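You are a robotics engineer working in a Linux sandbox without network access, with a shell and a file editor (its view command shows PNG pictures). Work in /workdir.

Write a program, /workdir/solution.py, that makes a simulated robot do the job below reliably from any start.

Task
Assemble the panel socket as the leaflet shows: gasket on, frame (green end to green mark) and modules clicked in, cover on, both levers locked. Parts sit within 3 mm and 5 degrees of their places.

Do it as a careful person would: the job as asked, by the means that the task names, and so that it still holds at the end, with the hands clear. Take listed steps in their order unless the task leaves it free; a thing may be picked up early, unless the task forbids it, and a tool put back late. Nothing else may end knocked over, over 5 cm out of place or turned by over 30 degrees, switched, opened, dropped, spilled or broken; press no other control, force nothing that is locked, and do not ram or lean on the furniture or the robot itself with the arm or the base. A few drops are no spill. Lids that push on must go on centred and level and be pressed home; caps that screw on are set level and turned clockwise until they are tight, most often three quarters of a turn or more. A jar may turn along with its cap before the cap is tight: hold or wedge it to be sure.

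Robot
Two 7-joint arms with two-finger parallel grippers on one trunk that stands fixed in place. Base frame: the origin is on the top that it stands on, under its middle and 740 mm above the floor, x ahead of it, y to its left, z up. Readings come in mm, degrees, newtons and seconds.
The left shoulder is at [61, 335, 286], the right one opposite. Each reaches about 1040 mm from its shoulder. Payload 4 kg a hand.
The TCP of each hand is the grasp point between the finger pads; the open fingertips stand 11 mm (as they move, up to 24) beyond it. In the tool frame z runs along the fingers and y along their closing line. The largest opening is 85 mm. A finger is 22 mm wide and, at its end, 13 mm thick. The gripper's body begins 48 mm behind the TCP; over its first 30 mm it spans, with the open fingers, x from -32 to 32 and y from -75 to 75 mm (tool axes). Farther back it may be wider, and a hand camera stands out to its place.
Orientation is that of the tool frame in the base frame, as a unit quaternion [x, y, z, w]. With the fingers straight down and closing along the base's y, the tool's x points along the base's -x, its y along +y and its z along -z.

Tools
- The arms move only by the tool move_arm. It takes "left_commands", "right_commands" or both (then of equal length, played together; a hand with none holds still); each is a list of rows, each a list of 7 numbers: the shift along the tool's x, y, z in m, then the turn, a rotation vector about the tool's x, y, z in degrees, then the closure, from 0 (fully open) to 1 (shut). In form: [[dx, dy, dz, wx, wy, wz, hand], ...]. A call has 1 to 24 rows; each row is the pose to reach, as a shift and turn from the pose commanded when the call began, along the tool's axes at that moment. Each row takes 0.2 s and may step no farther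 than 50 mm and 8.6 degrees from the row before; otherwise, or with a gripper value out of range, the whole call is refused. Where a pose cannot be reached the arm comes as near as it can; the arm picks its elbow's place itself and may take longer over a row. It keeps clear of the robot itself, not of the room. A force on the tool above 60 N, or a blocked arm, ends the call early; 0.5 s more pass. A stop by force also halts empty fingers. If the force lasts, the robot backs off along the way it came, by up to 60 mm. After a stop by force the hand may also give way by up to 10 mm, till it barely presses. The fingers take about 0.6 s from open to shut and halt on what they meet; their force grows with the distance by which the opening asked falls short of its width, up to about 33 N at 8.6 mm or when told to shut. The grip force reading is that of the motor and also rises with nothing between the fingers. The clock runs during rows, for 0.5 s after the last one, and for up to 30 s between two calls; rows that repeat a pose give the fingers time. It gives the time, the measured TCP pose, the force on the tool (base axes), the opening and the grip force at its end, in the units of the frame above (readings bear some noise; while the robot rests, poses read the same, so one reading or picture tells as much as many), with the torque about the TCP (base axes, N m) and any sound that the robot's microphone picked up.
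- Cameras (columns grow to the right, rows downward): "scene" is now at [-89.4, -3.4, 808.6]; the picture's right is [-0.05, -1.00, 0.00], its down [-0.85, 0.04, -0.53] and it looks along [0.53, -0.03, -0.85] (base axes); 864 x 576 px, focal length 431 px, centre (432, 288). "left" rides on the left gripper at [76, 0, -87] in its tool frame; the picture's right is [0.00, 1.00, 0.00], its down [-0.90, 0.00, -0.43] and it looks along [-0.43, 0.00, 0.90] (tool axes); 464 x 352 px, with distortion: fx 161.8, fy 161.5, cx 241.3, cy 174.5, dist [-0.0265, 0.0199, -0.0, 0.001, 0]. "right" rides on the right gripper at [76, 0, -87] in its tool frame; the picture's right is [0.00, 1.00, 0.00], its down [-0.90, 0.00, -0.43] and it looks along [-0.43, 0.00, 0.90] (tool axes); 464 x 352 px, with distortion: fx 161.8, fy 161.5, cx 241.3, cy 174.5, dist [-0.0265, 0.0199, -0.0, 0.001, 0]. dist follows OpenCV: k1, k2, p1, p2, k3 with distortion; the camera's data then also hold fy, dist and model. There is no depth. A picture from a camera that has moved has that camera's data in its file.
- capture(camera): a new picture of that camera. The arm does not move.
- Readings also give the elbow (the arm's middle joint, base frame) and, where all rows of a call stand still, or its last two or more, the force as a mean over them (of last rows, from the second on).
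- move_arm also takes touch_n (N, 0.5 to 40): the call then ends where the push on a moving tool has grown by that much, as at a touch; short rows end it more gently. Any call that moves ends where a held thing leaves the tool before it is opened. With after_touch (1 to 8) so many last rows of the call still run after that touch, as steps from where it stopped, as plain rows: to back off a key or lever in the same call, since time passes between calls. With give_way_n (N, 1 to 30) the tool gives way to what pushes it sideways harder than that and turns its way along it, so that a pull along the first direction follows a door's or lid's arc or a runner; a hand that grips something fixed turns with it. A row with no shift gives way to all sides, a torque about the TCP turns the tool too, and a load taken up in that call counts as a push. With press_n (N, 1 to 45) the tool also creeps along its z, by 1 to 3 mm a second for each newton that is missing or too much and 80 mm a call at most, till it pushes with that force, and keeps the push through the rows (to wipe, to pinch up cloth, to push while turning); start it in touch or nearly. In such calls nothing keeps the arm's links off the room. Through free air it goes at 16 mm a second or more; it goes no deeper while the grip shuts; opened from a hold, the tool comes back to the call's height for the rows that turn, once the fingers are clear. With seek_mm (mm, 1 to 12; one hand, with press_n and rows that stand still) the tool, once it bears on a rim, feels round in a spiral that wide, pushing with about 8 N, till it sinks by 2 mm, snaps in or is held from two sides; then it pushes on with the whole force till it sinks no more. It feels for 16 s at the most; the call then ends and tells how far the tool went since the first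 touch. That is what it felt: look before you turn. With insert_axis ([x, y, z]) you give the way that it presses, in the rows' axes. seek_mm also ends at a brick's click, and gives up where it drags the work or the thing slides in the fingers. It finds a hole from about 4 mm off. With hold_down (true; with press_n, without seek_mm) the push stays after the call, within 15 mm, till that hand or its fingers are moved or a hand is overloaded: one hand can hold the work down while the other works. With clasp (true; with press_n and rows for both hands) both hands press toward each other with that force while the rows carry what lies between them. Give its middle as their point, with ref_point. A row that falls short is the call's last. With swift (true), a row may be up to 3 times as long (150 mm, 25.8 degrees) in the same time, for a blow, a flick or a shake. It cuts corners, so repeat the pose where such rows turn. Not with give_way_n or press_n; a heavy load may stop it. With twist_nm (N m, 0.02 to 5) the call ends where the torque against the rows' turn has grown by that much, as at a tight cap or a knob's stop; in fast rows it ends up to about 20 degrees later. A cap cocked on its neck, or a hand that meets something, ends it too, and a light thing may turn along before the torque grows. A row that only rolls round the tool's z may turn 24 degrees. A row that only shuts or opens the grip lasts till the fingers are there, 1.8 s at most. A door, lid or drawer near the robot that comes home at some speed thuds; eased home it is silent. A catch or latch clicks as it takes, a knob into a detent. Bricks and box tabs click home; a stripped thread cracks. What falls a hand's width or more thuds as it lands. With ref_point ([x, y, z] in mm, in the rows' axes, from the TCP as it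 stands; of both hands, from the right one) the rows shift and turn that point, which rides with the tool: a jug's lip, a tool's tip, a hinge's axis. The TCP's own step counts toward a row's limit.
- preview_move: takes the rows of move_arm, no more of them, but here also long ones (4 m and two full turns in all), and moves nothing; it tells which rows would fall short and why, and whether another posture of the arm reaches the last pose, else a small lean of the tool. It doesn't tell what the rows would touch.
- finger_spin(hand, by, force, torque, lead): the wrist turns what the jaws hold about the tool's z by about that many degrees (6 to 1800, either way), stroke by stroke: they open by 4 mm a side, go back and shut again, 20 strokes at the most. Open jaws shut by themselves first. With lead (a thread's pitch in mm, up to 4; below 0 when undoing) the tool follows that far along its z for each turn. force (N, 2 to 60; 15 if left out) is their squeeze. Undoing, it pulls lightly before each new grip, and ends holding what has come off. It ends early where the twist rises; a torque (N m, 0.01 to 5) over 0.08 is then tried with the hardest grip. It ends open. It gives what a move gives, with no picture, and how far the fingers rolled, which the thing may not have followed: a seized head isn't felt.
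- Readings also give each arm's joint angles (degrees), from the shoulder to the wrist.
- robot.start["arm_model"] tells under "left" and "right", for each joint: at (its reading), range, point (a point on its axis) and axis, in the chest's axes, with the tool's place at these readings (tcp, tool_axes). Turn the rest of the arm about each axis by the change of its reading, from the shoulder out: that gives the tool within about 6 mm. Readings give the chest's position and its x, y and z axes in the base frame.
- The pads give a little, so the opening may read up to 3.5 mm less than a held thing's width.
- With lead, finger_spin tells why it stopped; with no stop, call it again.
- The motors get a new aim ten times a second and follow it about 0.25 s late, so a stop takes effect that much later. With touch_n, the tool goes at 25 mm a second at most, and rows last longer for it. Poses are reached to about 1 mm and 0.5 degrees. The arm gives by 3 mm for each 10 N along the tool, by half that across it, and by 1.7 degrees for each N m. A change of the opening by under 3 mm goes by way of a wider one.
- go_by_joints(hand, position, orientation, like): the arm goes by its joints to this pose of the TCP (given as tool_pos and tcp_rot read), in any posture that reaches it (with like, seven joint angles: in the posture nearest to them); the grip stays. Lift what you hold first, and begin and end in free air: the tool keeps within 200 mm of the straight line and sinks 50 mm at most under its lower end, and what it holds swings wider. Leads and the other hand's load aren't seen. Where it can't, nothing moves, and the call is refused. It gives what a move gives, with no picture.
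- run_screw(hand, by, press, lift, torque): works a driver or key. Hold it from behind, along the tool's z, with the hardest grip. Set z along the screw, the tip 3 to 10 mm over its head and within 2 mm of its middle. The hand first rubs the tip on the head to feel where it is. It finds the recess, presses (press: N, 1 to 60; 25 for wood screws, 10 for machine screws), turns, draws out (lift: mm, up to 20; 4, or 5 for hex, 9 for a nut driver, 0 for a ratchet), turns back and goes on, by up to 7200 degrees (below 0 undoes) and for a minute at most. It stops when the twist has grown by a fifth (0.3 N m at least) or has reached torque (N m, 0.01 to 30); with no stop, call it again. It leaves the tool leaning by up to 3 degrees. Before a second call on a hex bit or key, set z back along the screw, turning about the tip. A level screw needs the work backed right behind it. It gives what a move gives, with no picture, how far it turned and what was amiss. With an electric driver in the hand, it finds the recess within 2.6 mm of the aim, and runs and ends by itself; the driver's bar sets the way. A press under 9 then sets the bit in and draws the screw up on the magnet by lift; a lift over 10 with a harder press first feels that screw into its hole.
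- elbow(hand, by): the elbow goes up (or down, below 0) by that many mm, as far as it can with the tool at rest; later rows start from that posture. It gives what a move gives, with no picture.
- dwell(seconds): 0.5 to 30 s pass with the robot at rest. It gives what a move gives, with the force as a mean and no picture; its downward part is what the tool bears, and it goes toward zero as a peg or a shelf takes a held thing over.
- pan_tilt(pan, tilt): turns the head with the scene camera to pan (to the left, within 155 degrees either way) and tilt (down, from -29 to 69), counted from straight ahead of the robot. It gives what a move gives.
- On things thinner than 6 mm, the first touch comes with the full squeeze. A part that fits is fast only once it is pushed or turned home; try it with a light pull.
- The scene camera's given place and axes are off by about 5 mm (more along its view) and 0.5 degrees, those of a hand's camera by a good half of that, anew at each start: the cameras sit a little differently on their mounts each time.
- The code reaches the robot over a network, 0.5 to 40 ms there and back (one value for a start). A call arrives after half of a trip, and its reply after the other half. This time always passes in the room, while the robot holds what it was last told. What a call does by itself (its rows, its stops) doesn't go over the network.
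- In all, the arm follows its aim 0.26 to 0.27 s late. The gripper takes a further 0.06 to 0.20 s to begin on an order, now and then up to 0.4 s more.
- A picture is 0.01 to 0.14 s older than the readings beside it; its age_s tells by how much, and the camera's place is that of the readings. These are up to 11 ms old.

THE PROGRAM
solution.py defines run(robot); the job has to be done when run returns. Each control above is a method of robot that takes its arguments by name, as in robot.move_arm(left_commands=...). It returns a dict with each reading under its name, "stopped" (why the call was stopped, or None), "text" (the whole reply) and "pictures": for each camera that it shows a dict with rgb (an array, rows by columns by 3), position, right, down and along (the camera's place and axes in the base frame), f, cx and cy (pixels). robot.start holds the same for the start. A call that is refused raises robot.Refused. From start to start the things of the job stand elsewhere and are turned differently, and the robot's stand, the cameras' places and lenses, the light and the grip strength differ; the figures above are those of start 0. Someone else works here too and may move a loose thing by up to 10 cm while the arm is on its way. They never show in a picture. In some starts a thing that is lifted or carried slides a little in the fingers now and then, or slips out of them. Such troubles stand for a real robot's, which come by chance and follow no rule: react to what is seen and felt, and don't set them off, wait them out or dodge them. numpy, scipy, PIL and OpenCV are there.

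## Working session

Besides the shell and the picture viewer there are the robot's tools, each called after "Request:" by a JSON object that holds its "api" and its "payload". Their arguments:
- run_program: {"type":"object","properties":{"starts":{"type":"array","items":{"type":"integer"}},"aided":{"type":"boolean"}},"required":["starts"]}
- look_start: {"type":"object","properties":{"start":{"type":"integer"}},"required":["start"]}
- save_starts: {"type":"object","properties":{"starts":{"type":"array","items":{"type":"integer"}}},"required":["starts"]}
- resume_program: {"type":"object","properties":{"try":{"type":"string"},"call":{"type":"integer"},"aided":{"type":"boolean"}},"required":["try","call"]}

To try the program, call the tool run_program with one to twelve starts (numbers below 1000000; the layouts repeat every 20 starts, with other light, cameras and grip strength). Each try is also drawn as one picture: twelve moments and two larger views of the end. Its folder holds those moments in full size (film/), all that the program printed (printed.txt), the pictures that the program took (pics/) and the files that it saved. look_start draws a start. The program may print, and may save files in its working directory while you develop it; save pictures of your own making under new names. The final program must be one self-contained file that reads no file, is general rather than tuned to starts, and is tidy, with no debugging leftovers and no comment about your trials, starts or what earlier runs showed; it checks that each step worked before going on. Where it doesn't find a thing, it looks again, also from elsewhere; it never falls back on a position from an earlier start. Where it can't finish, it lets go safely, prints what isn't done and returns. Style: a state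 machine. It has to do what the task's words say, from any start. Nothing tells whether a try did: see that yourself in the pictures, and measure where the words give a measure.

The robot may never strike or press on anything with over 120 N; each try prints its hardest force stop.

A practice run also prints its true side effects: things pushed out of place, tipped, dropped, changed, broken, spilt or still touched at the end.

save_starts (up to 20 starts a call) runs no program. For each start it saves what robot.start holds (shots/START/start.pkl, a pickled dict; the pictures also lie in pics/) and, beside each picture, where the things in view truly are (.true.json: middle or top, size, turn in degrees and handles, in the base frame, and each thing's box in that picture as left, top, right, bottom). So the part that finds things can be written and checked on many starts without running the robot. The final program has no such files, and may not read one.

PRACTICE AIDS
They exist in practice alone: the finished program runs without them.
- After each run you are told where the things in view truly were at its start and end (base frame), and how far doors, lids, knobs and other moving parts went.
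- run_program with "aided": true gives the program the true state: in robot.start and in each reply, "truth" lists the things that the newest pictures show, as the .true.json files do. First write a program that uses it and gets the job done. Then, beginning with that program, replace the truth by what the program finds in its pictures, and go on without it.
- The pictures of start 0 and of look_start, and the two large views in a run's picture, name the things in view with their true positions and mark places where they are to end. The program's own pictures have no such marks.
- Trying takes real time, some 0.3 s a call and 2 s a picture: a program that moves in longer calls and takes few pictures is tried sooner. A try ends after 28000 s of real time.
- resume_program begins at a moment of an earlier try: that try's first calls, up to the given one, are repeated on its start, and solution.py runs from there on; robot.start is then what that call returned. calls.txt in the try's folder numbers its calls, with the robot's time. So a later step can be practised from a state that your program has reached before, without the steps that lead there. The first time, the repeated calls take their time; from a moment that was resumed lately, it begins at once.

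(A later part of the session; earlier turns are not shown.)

View /tmp/a.png

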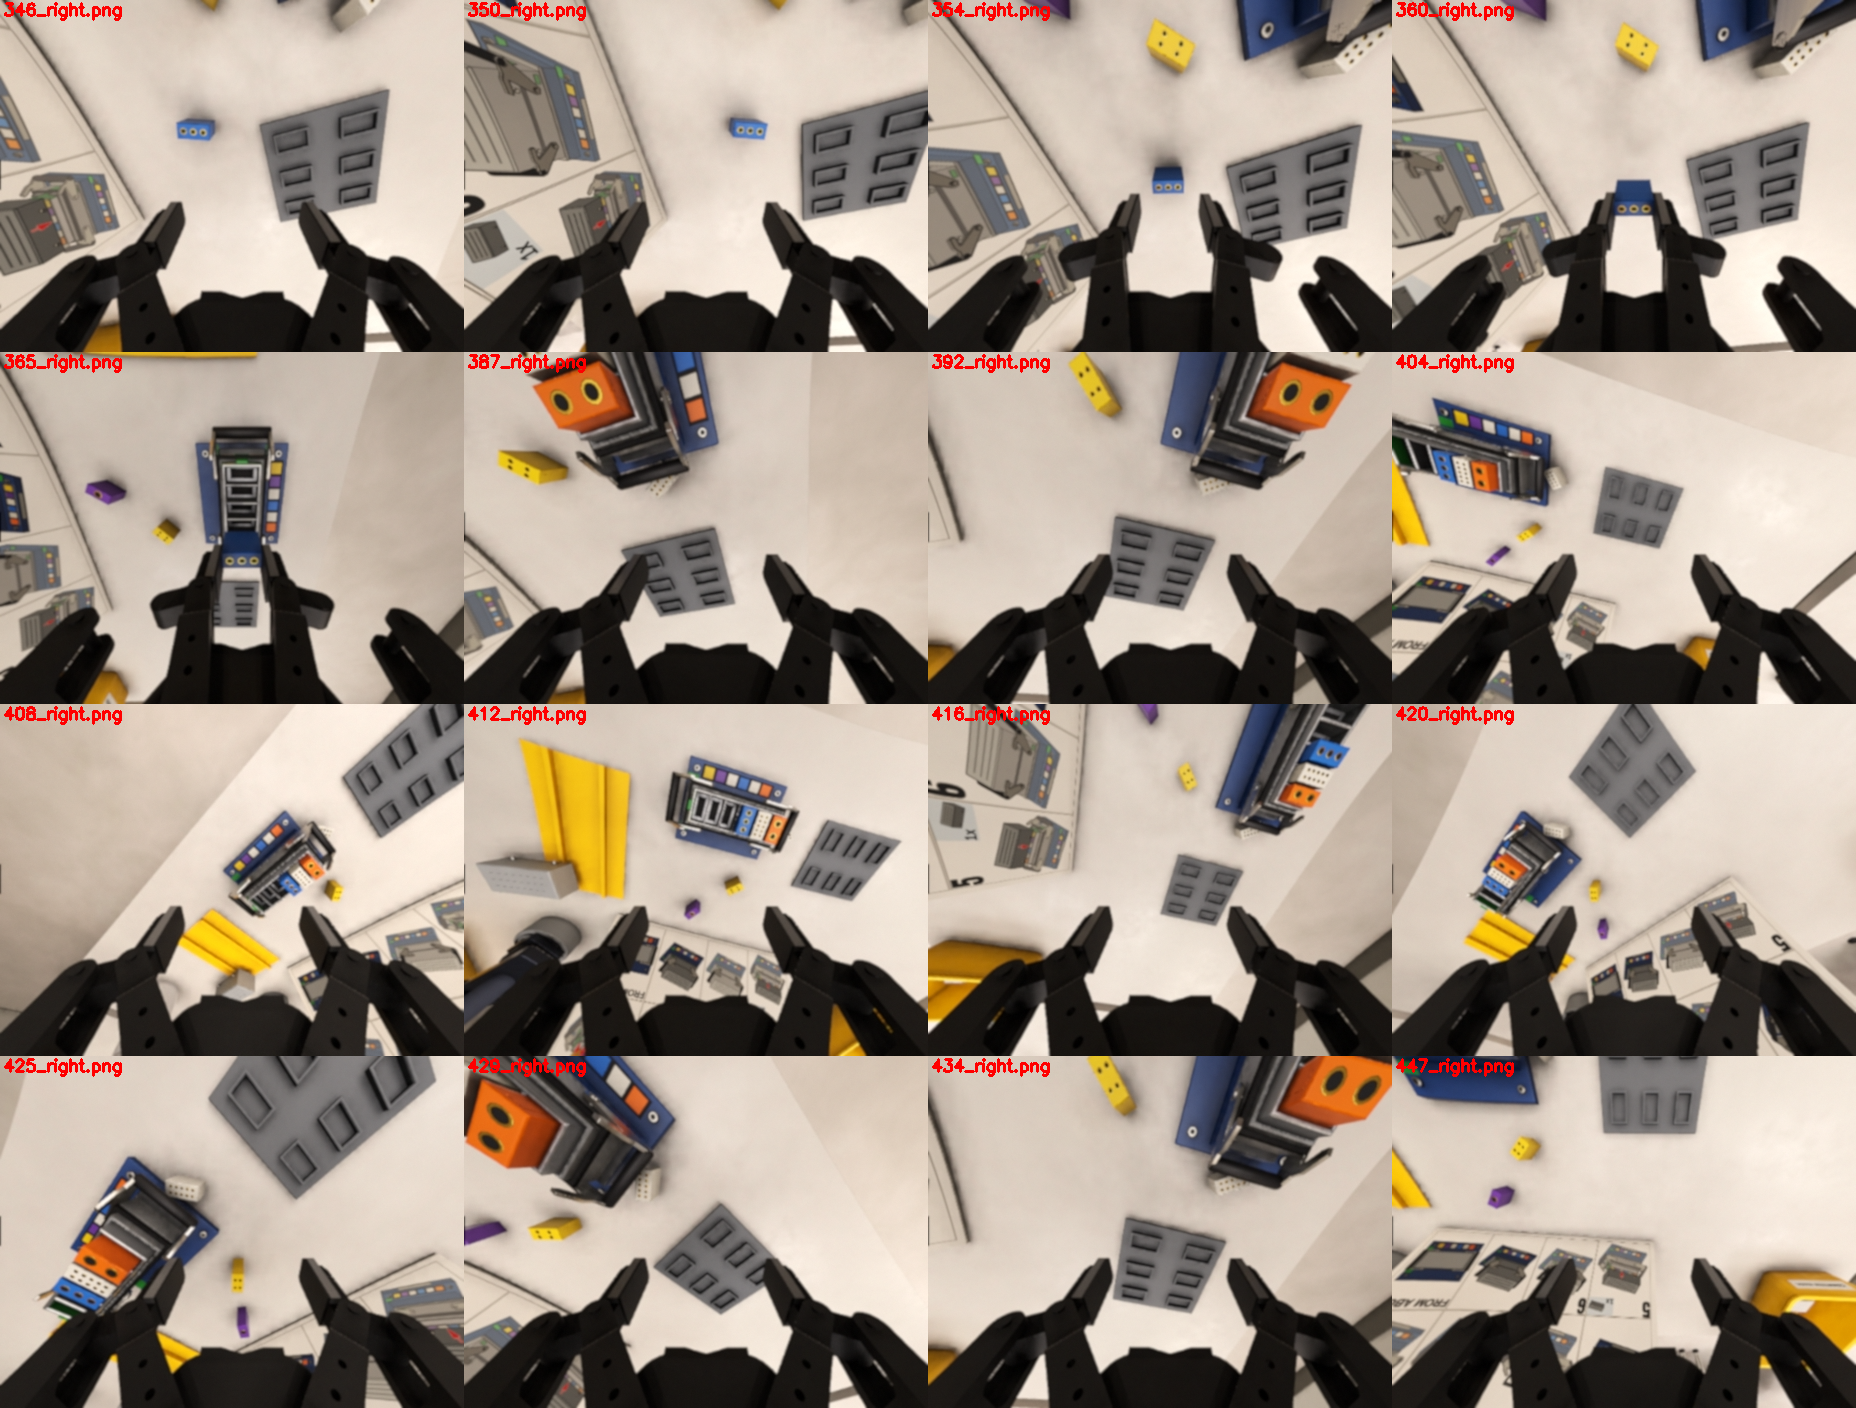

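View /tmp/b.png

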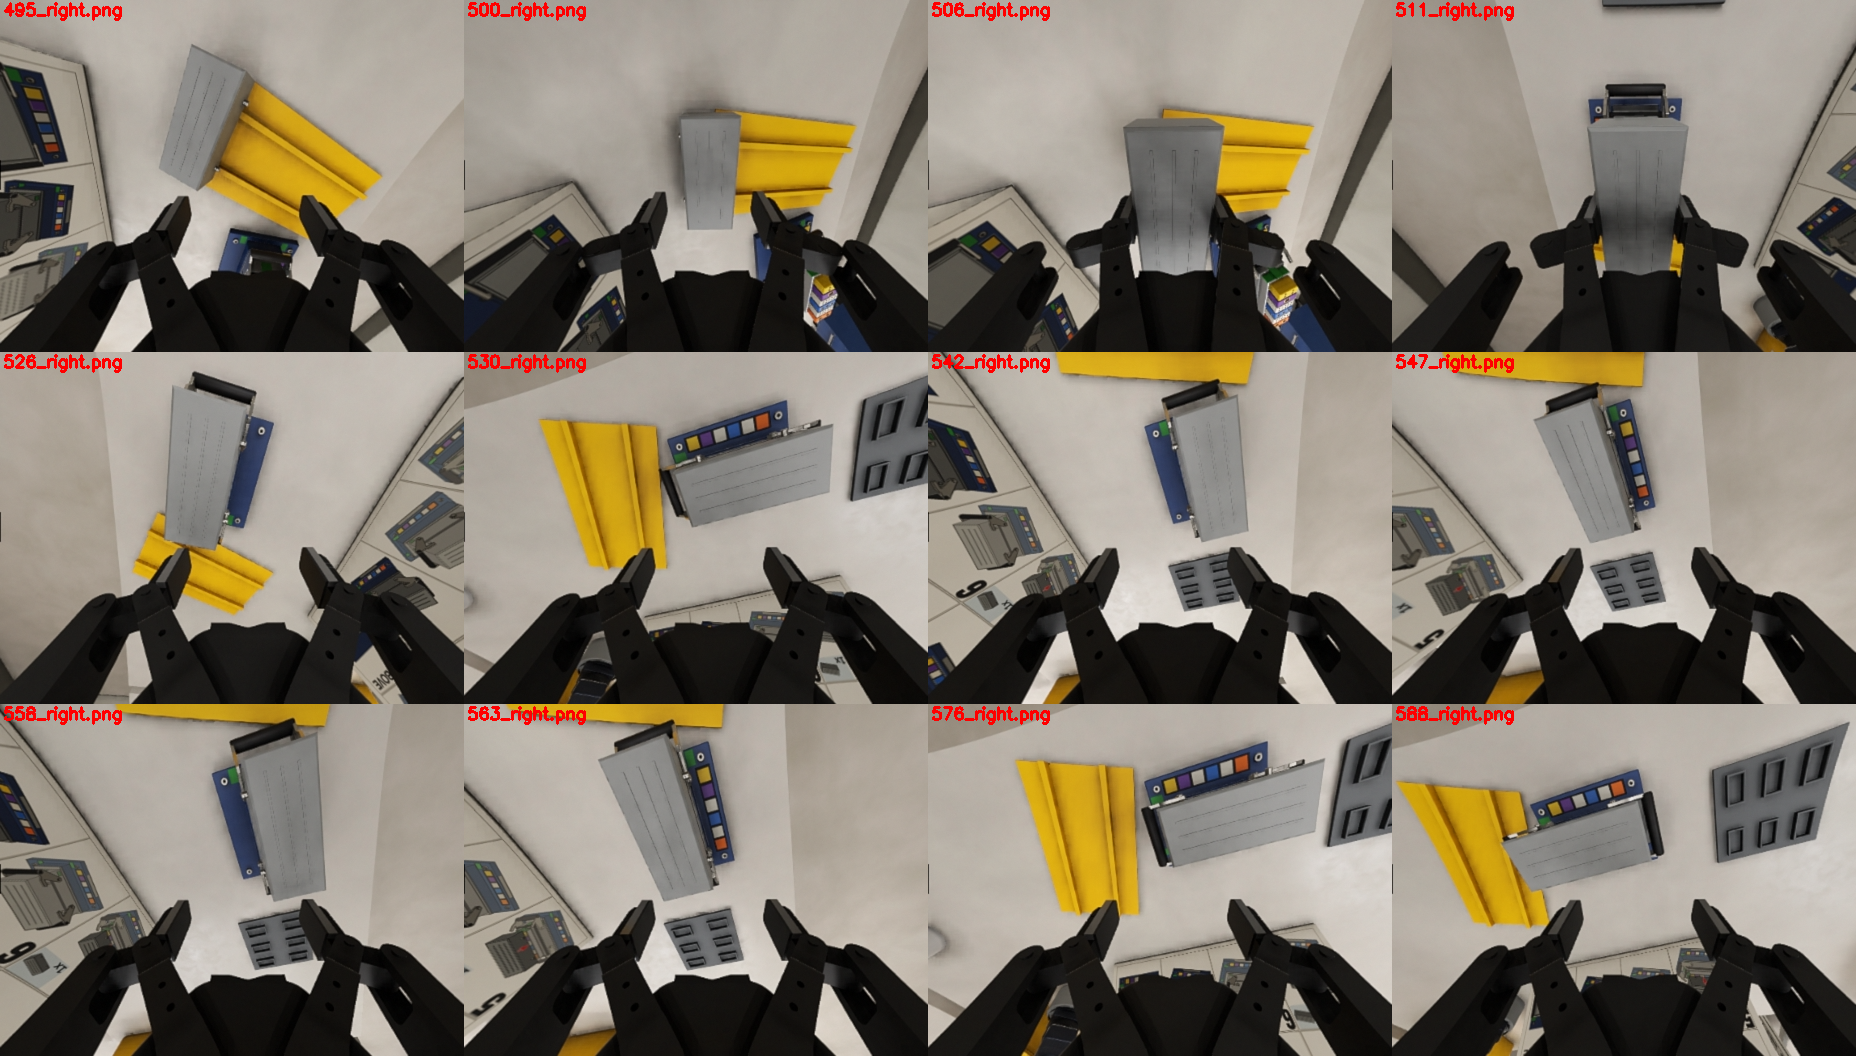

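```bash
cd /workdir && ls dev dev/src; wc -l dev/src/*; sed -n 1730,1905p solution.py
```

```text
dev:
ba.py
bench.py
both.sh
build.sh
c1.py
cal.pkl
cal0.py
cal1.py
dbg.py
drop.py
e1.py
e2.py
e3.py
e4.py
ed.py
hook.py
j1.py
j2.py
j3.py
j4.py
lay.py
lg.py
lib0.py
m2.py
mc.py
mc2.py
mc3.py
meas.py
mkres.py
off.py
ov.py
ov0.png
ov1.png
ov2.png
ov3.png
ov4.png
p1.py
q1.py
q2.py
q3.py
q4.py
recal.py
res.py
resume.py
sheet.py
show.py
src_v10a
src_v10b
src_v11
src_v5a
src_v6a
src_v7a
src_v7b
src_v7c
src_v8a
src_v9a
src_v9b
src_v9c
stop1.py
t1.py
t10.py
t2.py
t3.py
t4.py
t5.py
t6.py
t7.py
t8.py
t9.py
tab.py
table.py
tight.py
truth.py
u1.py
u10.py
u11.py
u12.py
u13.py
u14.py
u15.py
u16.py
u17.py
u18.py
u2.py
u3.py
u4.py
u5.py
u6.py
u7.py
u8.py
u9.py
v.png
v2.png
v3.png
ver.py
w1.py
w2.py
w3.py
w4.py
w5.py
w6.py
wall.py
x1.py
x2.py
x3.py
x4.py
x5.py
y1.py
y2.py
y3.py
y4.py
y5.py
y6.py
y7.py
z1.py
z2.py
z3.py
z4.py
z5.py
z6.py
            headings = sorted(yaw_of(socket.pose) + np.arange(0, 360, 90),
                              key=lambda heading: abs(arm.winding(flat(*socket.middle, heading) @ DOWN)))
            for choice, side in ((1, -55), (0, -45), (0, 45), (2, 55)):
                views += self.cell.look(socket.pose[:3, 3] + 50 * Z, 150, (side,), [headings[choice]], [arm])
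            fits = []
            for yaw in (0, 180):
                arm.mount = NOMINAL_MOUNT
                fit = fit_shape(SOCKET, socket.pose @ turn(yaw * Z), views, LEVEL, reaches=FROM_COARSE, calibrate=arm)
                fits.append((fit, arm.mount))
            fit, arm.mount = max(fits, key=lambda pair: pair[0].support)
            socket.pose = fit.pose
            if fit.support < 0.65:
                raise Trouble(f"the {arm.side} camera doesn't show the socket well")
        kinds = [marked_kind(socket, x, views) for x in SLOT_X]
        if None in kinds:
            raise Trouble("the colour marks can't be read")
        self.steps = steps_for(socket.pose, kinds)
        return State.SURVEY

    def overview(self, attempt):
        """Pictures of the whole table round the socket, taken from other places at each attempt."""
        aside = apply(turn(137 * attempt * Z), 70 * X) if attempt else 0
        places = [apply(self.socket.pose, (x, y, 0)) + aside for x in (-280, 0, 280) for y in (-30, 170)]
        headings = yaw_of(self.socket.pose) + np.array([-90, 90])
        return [view for place in sorted(places, key=lambda place: -self.arm.sign * place[1])
                for view in self.cell.look(place, 290, headings=headings)]

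    def from_near(self, thing, radius, pictures):
        """The thing as pictures from near by show it within that radius, or None."""
        self.views = self.cell.look_round(thing, count=pictures)
        found = find(thing.kind, self.views, self.cell.bodies(thing), thing.middle, radius, 4, [thing.pose])
        return found[0] if found and found[0].rating > SURE else None

    def survey(self):
        cell, views = self.cell, self.overview(self.troubles)
        cell.things = [self.socket, cell.leaflet]
        wanted = [BOARD_KIND, STAND_KIND] + [step.kind for step in self.steps]
        for kind in (BOARD_KIND, STAND_KIND, FRAME_KIND, COVER_KIND, GASKET_KIND, *MODULE_KINDS):
            count = wanted.count(kind)
            found = find(kind, views, cell.bodies(), apply(self.socket.pose, 60 * Y), TABLE_RADIUS, 4 * count)
            for thing in [thing for thing in found if thing.rating > FAINT][:count + 2]:
                if kind.loose and (thing.rating < PLAIN or abs(thing.pose[2, 2]) < 0.7):
                    thing = self.from_near(thing, 60, 2)
                cell.things += [thing] if thing else []
                if sum(known.kind is kind for known in cell.things) == count:
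                    break
        cell.floor = 0
        return State.CHOOSE

    # -------------------------------------------------------------------- finding a part

    def loose_parts(self):
        return [thing for thing in self.cell.things if thing.kind.loose and not thing.fitted]

    def choose(self):
        """A part that is missing may be in the way, so it is searched for before its turn as well."""
        if not self.steps:
            return State.LOCK if self.open_levers else State.FINISH
        parts = [part for part in self.loose_parts() if part.kind is self.step.kind]
        for kind in Counter(step.kind for step in self.steps) - Counter(part.kind for part in self.loose_parts()):
            if self.searches[kind] < (MOST_SEARCHES if kind is self.step.kind and not parts else 2):
                self.missing = kind
                return State.SEARCH
        if not parts or self.moves > MOST_MOVES:
            return State.FINISH
        self.part = max(parts, key=lambda part: part.rating + self.step.guides(part.pose))
        return State.LOOK

    def search(self):
        """Looks round the place where the part was last, and every other time over the whole table."""
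        cell, kind, attempt = self.cell, self.missing, self.searches[self.missing]
        self.searches[kind] += 1
        cell.floor = TALLEST_FALLEN_PART
        if attempt % 2:
            middle, radius = apply(self.socket.pose, 60 * Y), TABLE_RADIUS
            self.views = self.overview(attempt)
        else:
            middle, radius = self.last_seen.get(kind, self.socket.middle) * [1, 1, 0] + 40 * Z, 170 + 20 * attempt
            self.views = cell.look_from_all_sides(middle, 250 + 15 * attempt, 12 * attempt)
        cell.floor, self.part = 0, None
        self.follow_neighbours()
        guesses = tumbled_guesses(kind, self.views, cell.bodies(), middle, radius, 10)
        for candidate in find(kind, self.views, cell.bodies(), middle, radius, 8, guesses)[:3]:
            self.part = self.from_near(candidate, 40, 3) if candidate.rating > FAINT / 2 else None
            if self.part:
                cell.things.append(self.part)
                del self.searches[kind]
                return State.ORIENT if kind is self.step.kind else State.CHOOSE
        raise Trouble(f"the {kind.name} isn't found")

    def look(self):
        """A part that has been moved is looked at once more, from over its new place."""
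        part = self.part
        for _ in range(2):
            found = self.from_near(part, 120, 2)
            if not found:
                self.cell.things.remove(part)
                self.last_seen[part.kind] = part.middle
                raise Trouble(f"the {part.kind.name} is no longer where it was")
            moved = np.linalg.norm(found.middle - part.middle) > 20
            part.pose, part.rating = found.pose, found.rating
            if not moved:
                break
        return State.ORIENT

    def orient(self):
        part = self.part
        self.follow_neighbours()
        if part.kind is GASKET_KIND:
            part.pose = max(turned_over(part, 180), key=lambda way: way[2, 2])
        elif part.kind is COVER_KIND:
            self.find_opening(part)
        else:
            self.find_top(part)
        if part.kind is FRAME_KIND:
            self.find_green_end(part)
        return State.APPROACH

    def follow_neighbours(self):
        """Notes where the other loose parts in the latest pictures are now."""
        for thing in self.loose_parts():
            others = self.cell.bodies(thing)
            views = [view for view in self.views if view.shows(thing.swatches, others).mean() > 0.7]
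            if thing is not self.part and len(views) > 1:
                if fit_thing(thing.kind, thing.pose, views, others, FREE / 20).rating < FAINT:
                    found = find(thing.kind, self.views, others, thing.middle, 130, 4, [thing.pose])
                    if found and found[0].rating > SURE:
                        thing.pose = found[0].pose

    def find_green_end(self, frame):
        """Turns the frame's pose so that its green end is at +x."""
        others = self.cell.bodies(frame)
        ways = [frame.pose, frame.pose @ turn(180 * Z)]
        for way in [None, *ways]:
            self.views += [] if way is None else self.cell.look_at_face(frame, way[:3, 0])
            greens = [green_at(pose, self.views, others) for pose in ways]
            if max(greens) > 0.04 + 2 * min(greens):
                frame.pose = ways[np.argmax(greens)]
                return
        raise Trouble("the frame's green end doesn't show")

    def find_top(self, part):
        """Turns the part's pose so that its top is the face with the holes."""
        others = self.cell.bodies(part)
        ways = sorted(turned_over(part, 90 if part.kind.is_module else 180), key=lambda way: -way[2, 2])
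        spots = []
        for way in ways:
            if way[2, 2] > -0.7 and holes_on(Thing(part.kind, way), self.views, others) is None:
                self.views += self.cell.look_at_face(part, way[:3, 2])
            spots.append(holes_on(Thing(part.kind, way), self.views, others))
            if way[2, 2] > 0.7 and (spots[-1] or 0) > SPOTTED:
                break
        spots = [1.3 * SPOTTED if value is None else value for value in spots]
        likeliest = [way for way, value in zip(ways, spots) if value == max(spots)]
        part.pose = best_of(fit_thing(part.kind, way, self.views, others, LEVEL) for way in likeliest).pose

    def find_opening(self, cover):
        """Turns the cover's pose so that its open side is below."""
        others, ways = self.cell.bodies(cover), turned_over(cover, 180)
        for way in ways if abs(cover.pose[2, 2]) < 0.7 else ():
            self.views += self.cell.look_at_face(cover, way[:3, 2])
        cover.pose = best_of(fit_thing(cover.kind, way, self.views, others, LEVEL) for way in ways).pose

    # -------------------------------------------------------------------- taking it

    def approach(self):
        cell, part, step = self.cell, self.part, self.step
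        due = part.kind is step.kind
        if due and step.guides(part.pose) and self.presses < 2:
            self.presses += 1
            self.arm.heard_snap = False
            return State.PRESS if step.top else State.CHECK
        if due and self.take_up(fitting_plans(part, step, cell), step.clear - step.release):
            self.after_grasp = State.INSERT
            return State.GRASP
        self.moves += 1ls: cannot access 'dev/src': No such file or directory
wc: 'dev/src/*': No such file or directory
```

```bash
cd /workdir && grep -n "^def \|^class \|^# ====\|^# ----" solution.py | cut -c1-140
```

```text
18:# ======================================================================== geometry
24:def shift(*offset):
30:def pose_of(position, rotation):
36:def turn(rotvec):
42:def turn_about(point, rotvec):
46:def flat(x, y, z, yaw):
50:def inverse(pose):
57:def apply(pose, points):
61:def rotvec_between(start, end):
66:def angle_between(start, end):
70:def distance(start, end):
74:def blend(start, end, share):
80:def at_height(pose, height):
84:def yaw_of(pose):
88:def unit(vector):
92:def box(x, y, z):
98:def corners(solid):
102:def crosses(solids, starts, end):
112:class Body:
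146:# ======================================================================== shapes
149:class Shape:
220:def walls(x, y, z, thickness):
226:def socket_shape():
245:def gasket_shape():
255:def frame_shape():
268:def block_shape(x, y, z, spacing, inset, ribs=0):
278:def cover_shape():
288:def signal_module_shape():
296:def board_shape():
301:def leaflet_shape():
327:def fingertip_reach(width):
332:def gripper_solids(width):
344:# ======================================================================== pictures
364:def ramp(values, low, high):
368:def band(values, low, high, fade):
372:class View:
539:def sample(image, pixels):
544:# ======================================================================== fitting shapes to pictures
553:class Fit:
559:def fit_shape(shape, pose, views, spread=FREE, others=(), reaches=(4, 3, 2, 2, 1.5), prior=None, axes=np.eye(3),
615:# ======================================================================== finding things
621:class Kind:
643:class Thing:
662:def best_of(things):
666:def resting(shape, rotvec=(0, 0, 0), height=0.0):
672:def levelled(shape, pose, floor=0.0):
679:def rolled(shape, pose, angle):
685:def turned_over(part, step):
689:def rate(kind, poses, views, others, blur):
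727:def likelihood(kind, poses, views, others, blur, prior=1.0):
739:def varied(shape, poses, steps):
747:def blobs(kind, rest, views, others, middle, radius, count):
780:def first_guesses(kind, views, others, middle, radius, count):
799:def obstacles(kind, others):
804:def restfulness(kind, poses, others):
817:def tumbled_guesses(kind, views, others, middle, radius, count):
852:def close_in(kind, pose, views, others, spread):
864:def spill(kind, pose, views, others):
875:def fit_thing(kind, pose, views, others, spread, **options):
885:def best_repeat(thing, views, others, spread):
896:def floors_round(body, others):
902:def refine(kind, pose, views, others):
931:def find(kind, views, others, middle, radius, count=4, guesses=()):
941:def find_leaflet(views, socket):
949:def patch_of(thing, points, face, views, others):
956:def holes_on(part, views, others):
971:def green_at(pose, views, others):
981:def lever_reach(end, view):
988:def marked_kind(socket, slot_x, views):
1013:# ======================================================================== arms
1024:class Trouble(Exception):
1028:def heading_of(tool):
1034:def in_steps(start, waypoints, step=40.0):
1044:class Arm:
1193:# ======================================================================== the work cell
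1200:def ahead_of(x, pose):
1205:class Cell:
1371:# ======================================================================== planning grasps
1384:class Step:
1403:def steps_for(socket, module_kinds):
1414:class Grasp:
1423:class Pick:
1431:class Plan:
1444:def clear_of_pins(shape, tool, width):
1448:def grasps_on(part, depths, rough):
1488:def tightness(gap):
1493:def pick_with(grasp, part, bodies):
1529:def holdable(goals, tool):
1534:def plans_for(part, cell, grasps, goals):
1557:def fitting_plans(part, step, cell):
1563:def free_spots(part, cell, socket):
1582:def turns_left(kind, up):
1590:def turning_cost(part, cell, bodies):
1604:def standings(part, cell, socket):
1615:def moving_plans(part, cell, socket):
1621:# ======================================================================== the state machine
1631:class State(Enum):
1652:class Assembly:
2142:def run(robot):
```

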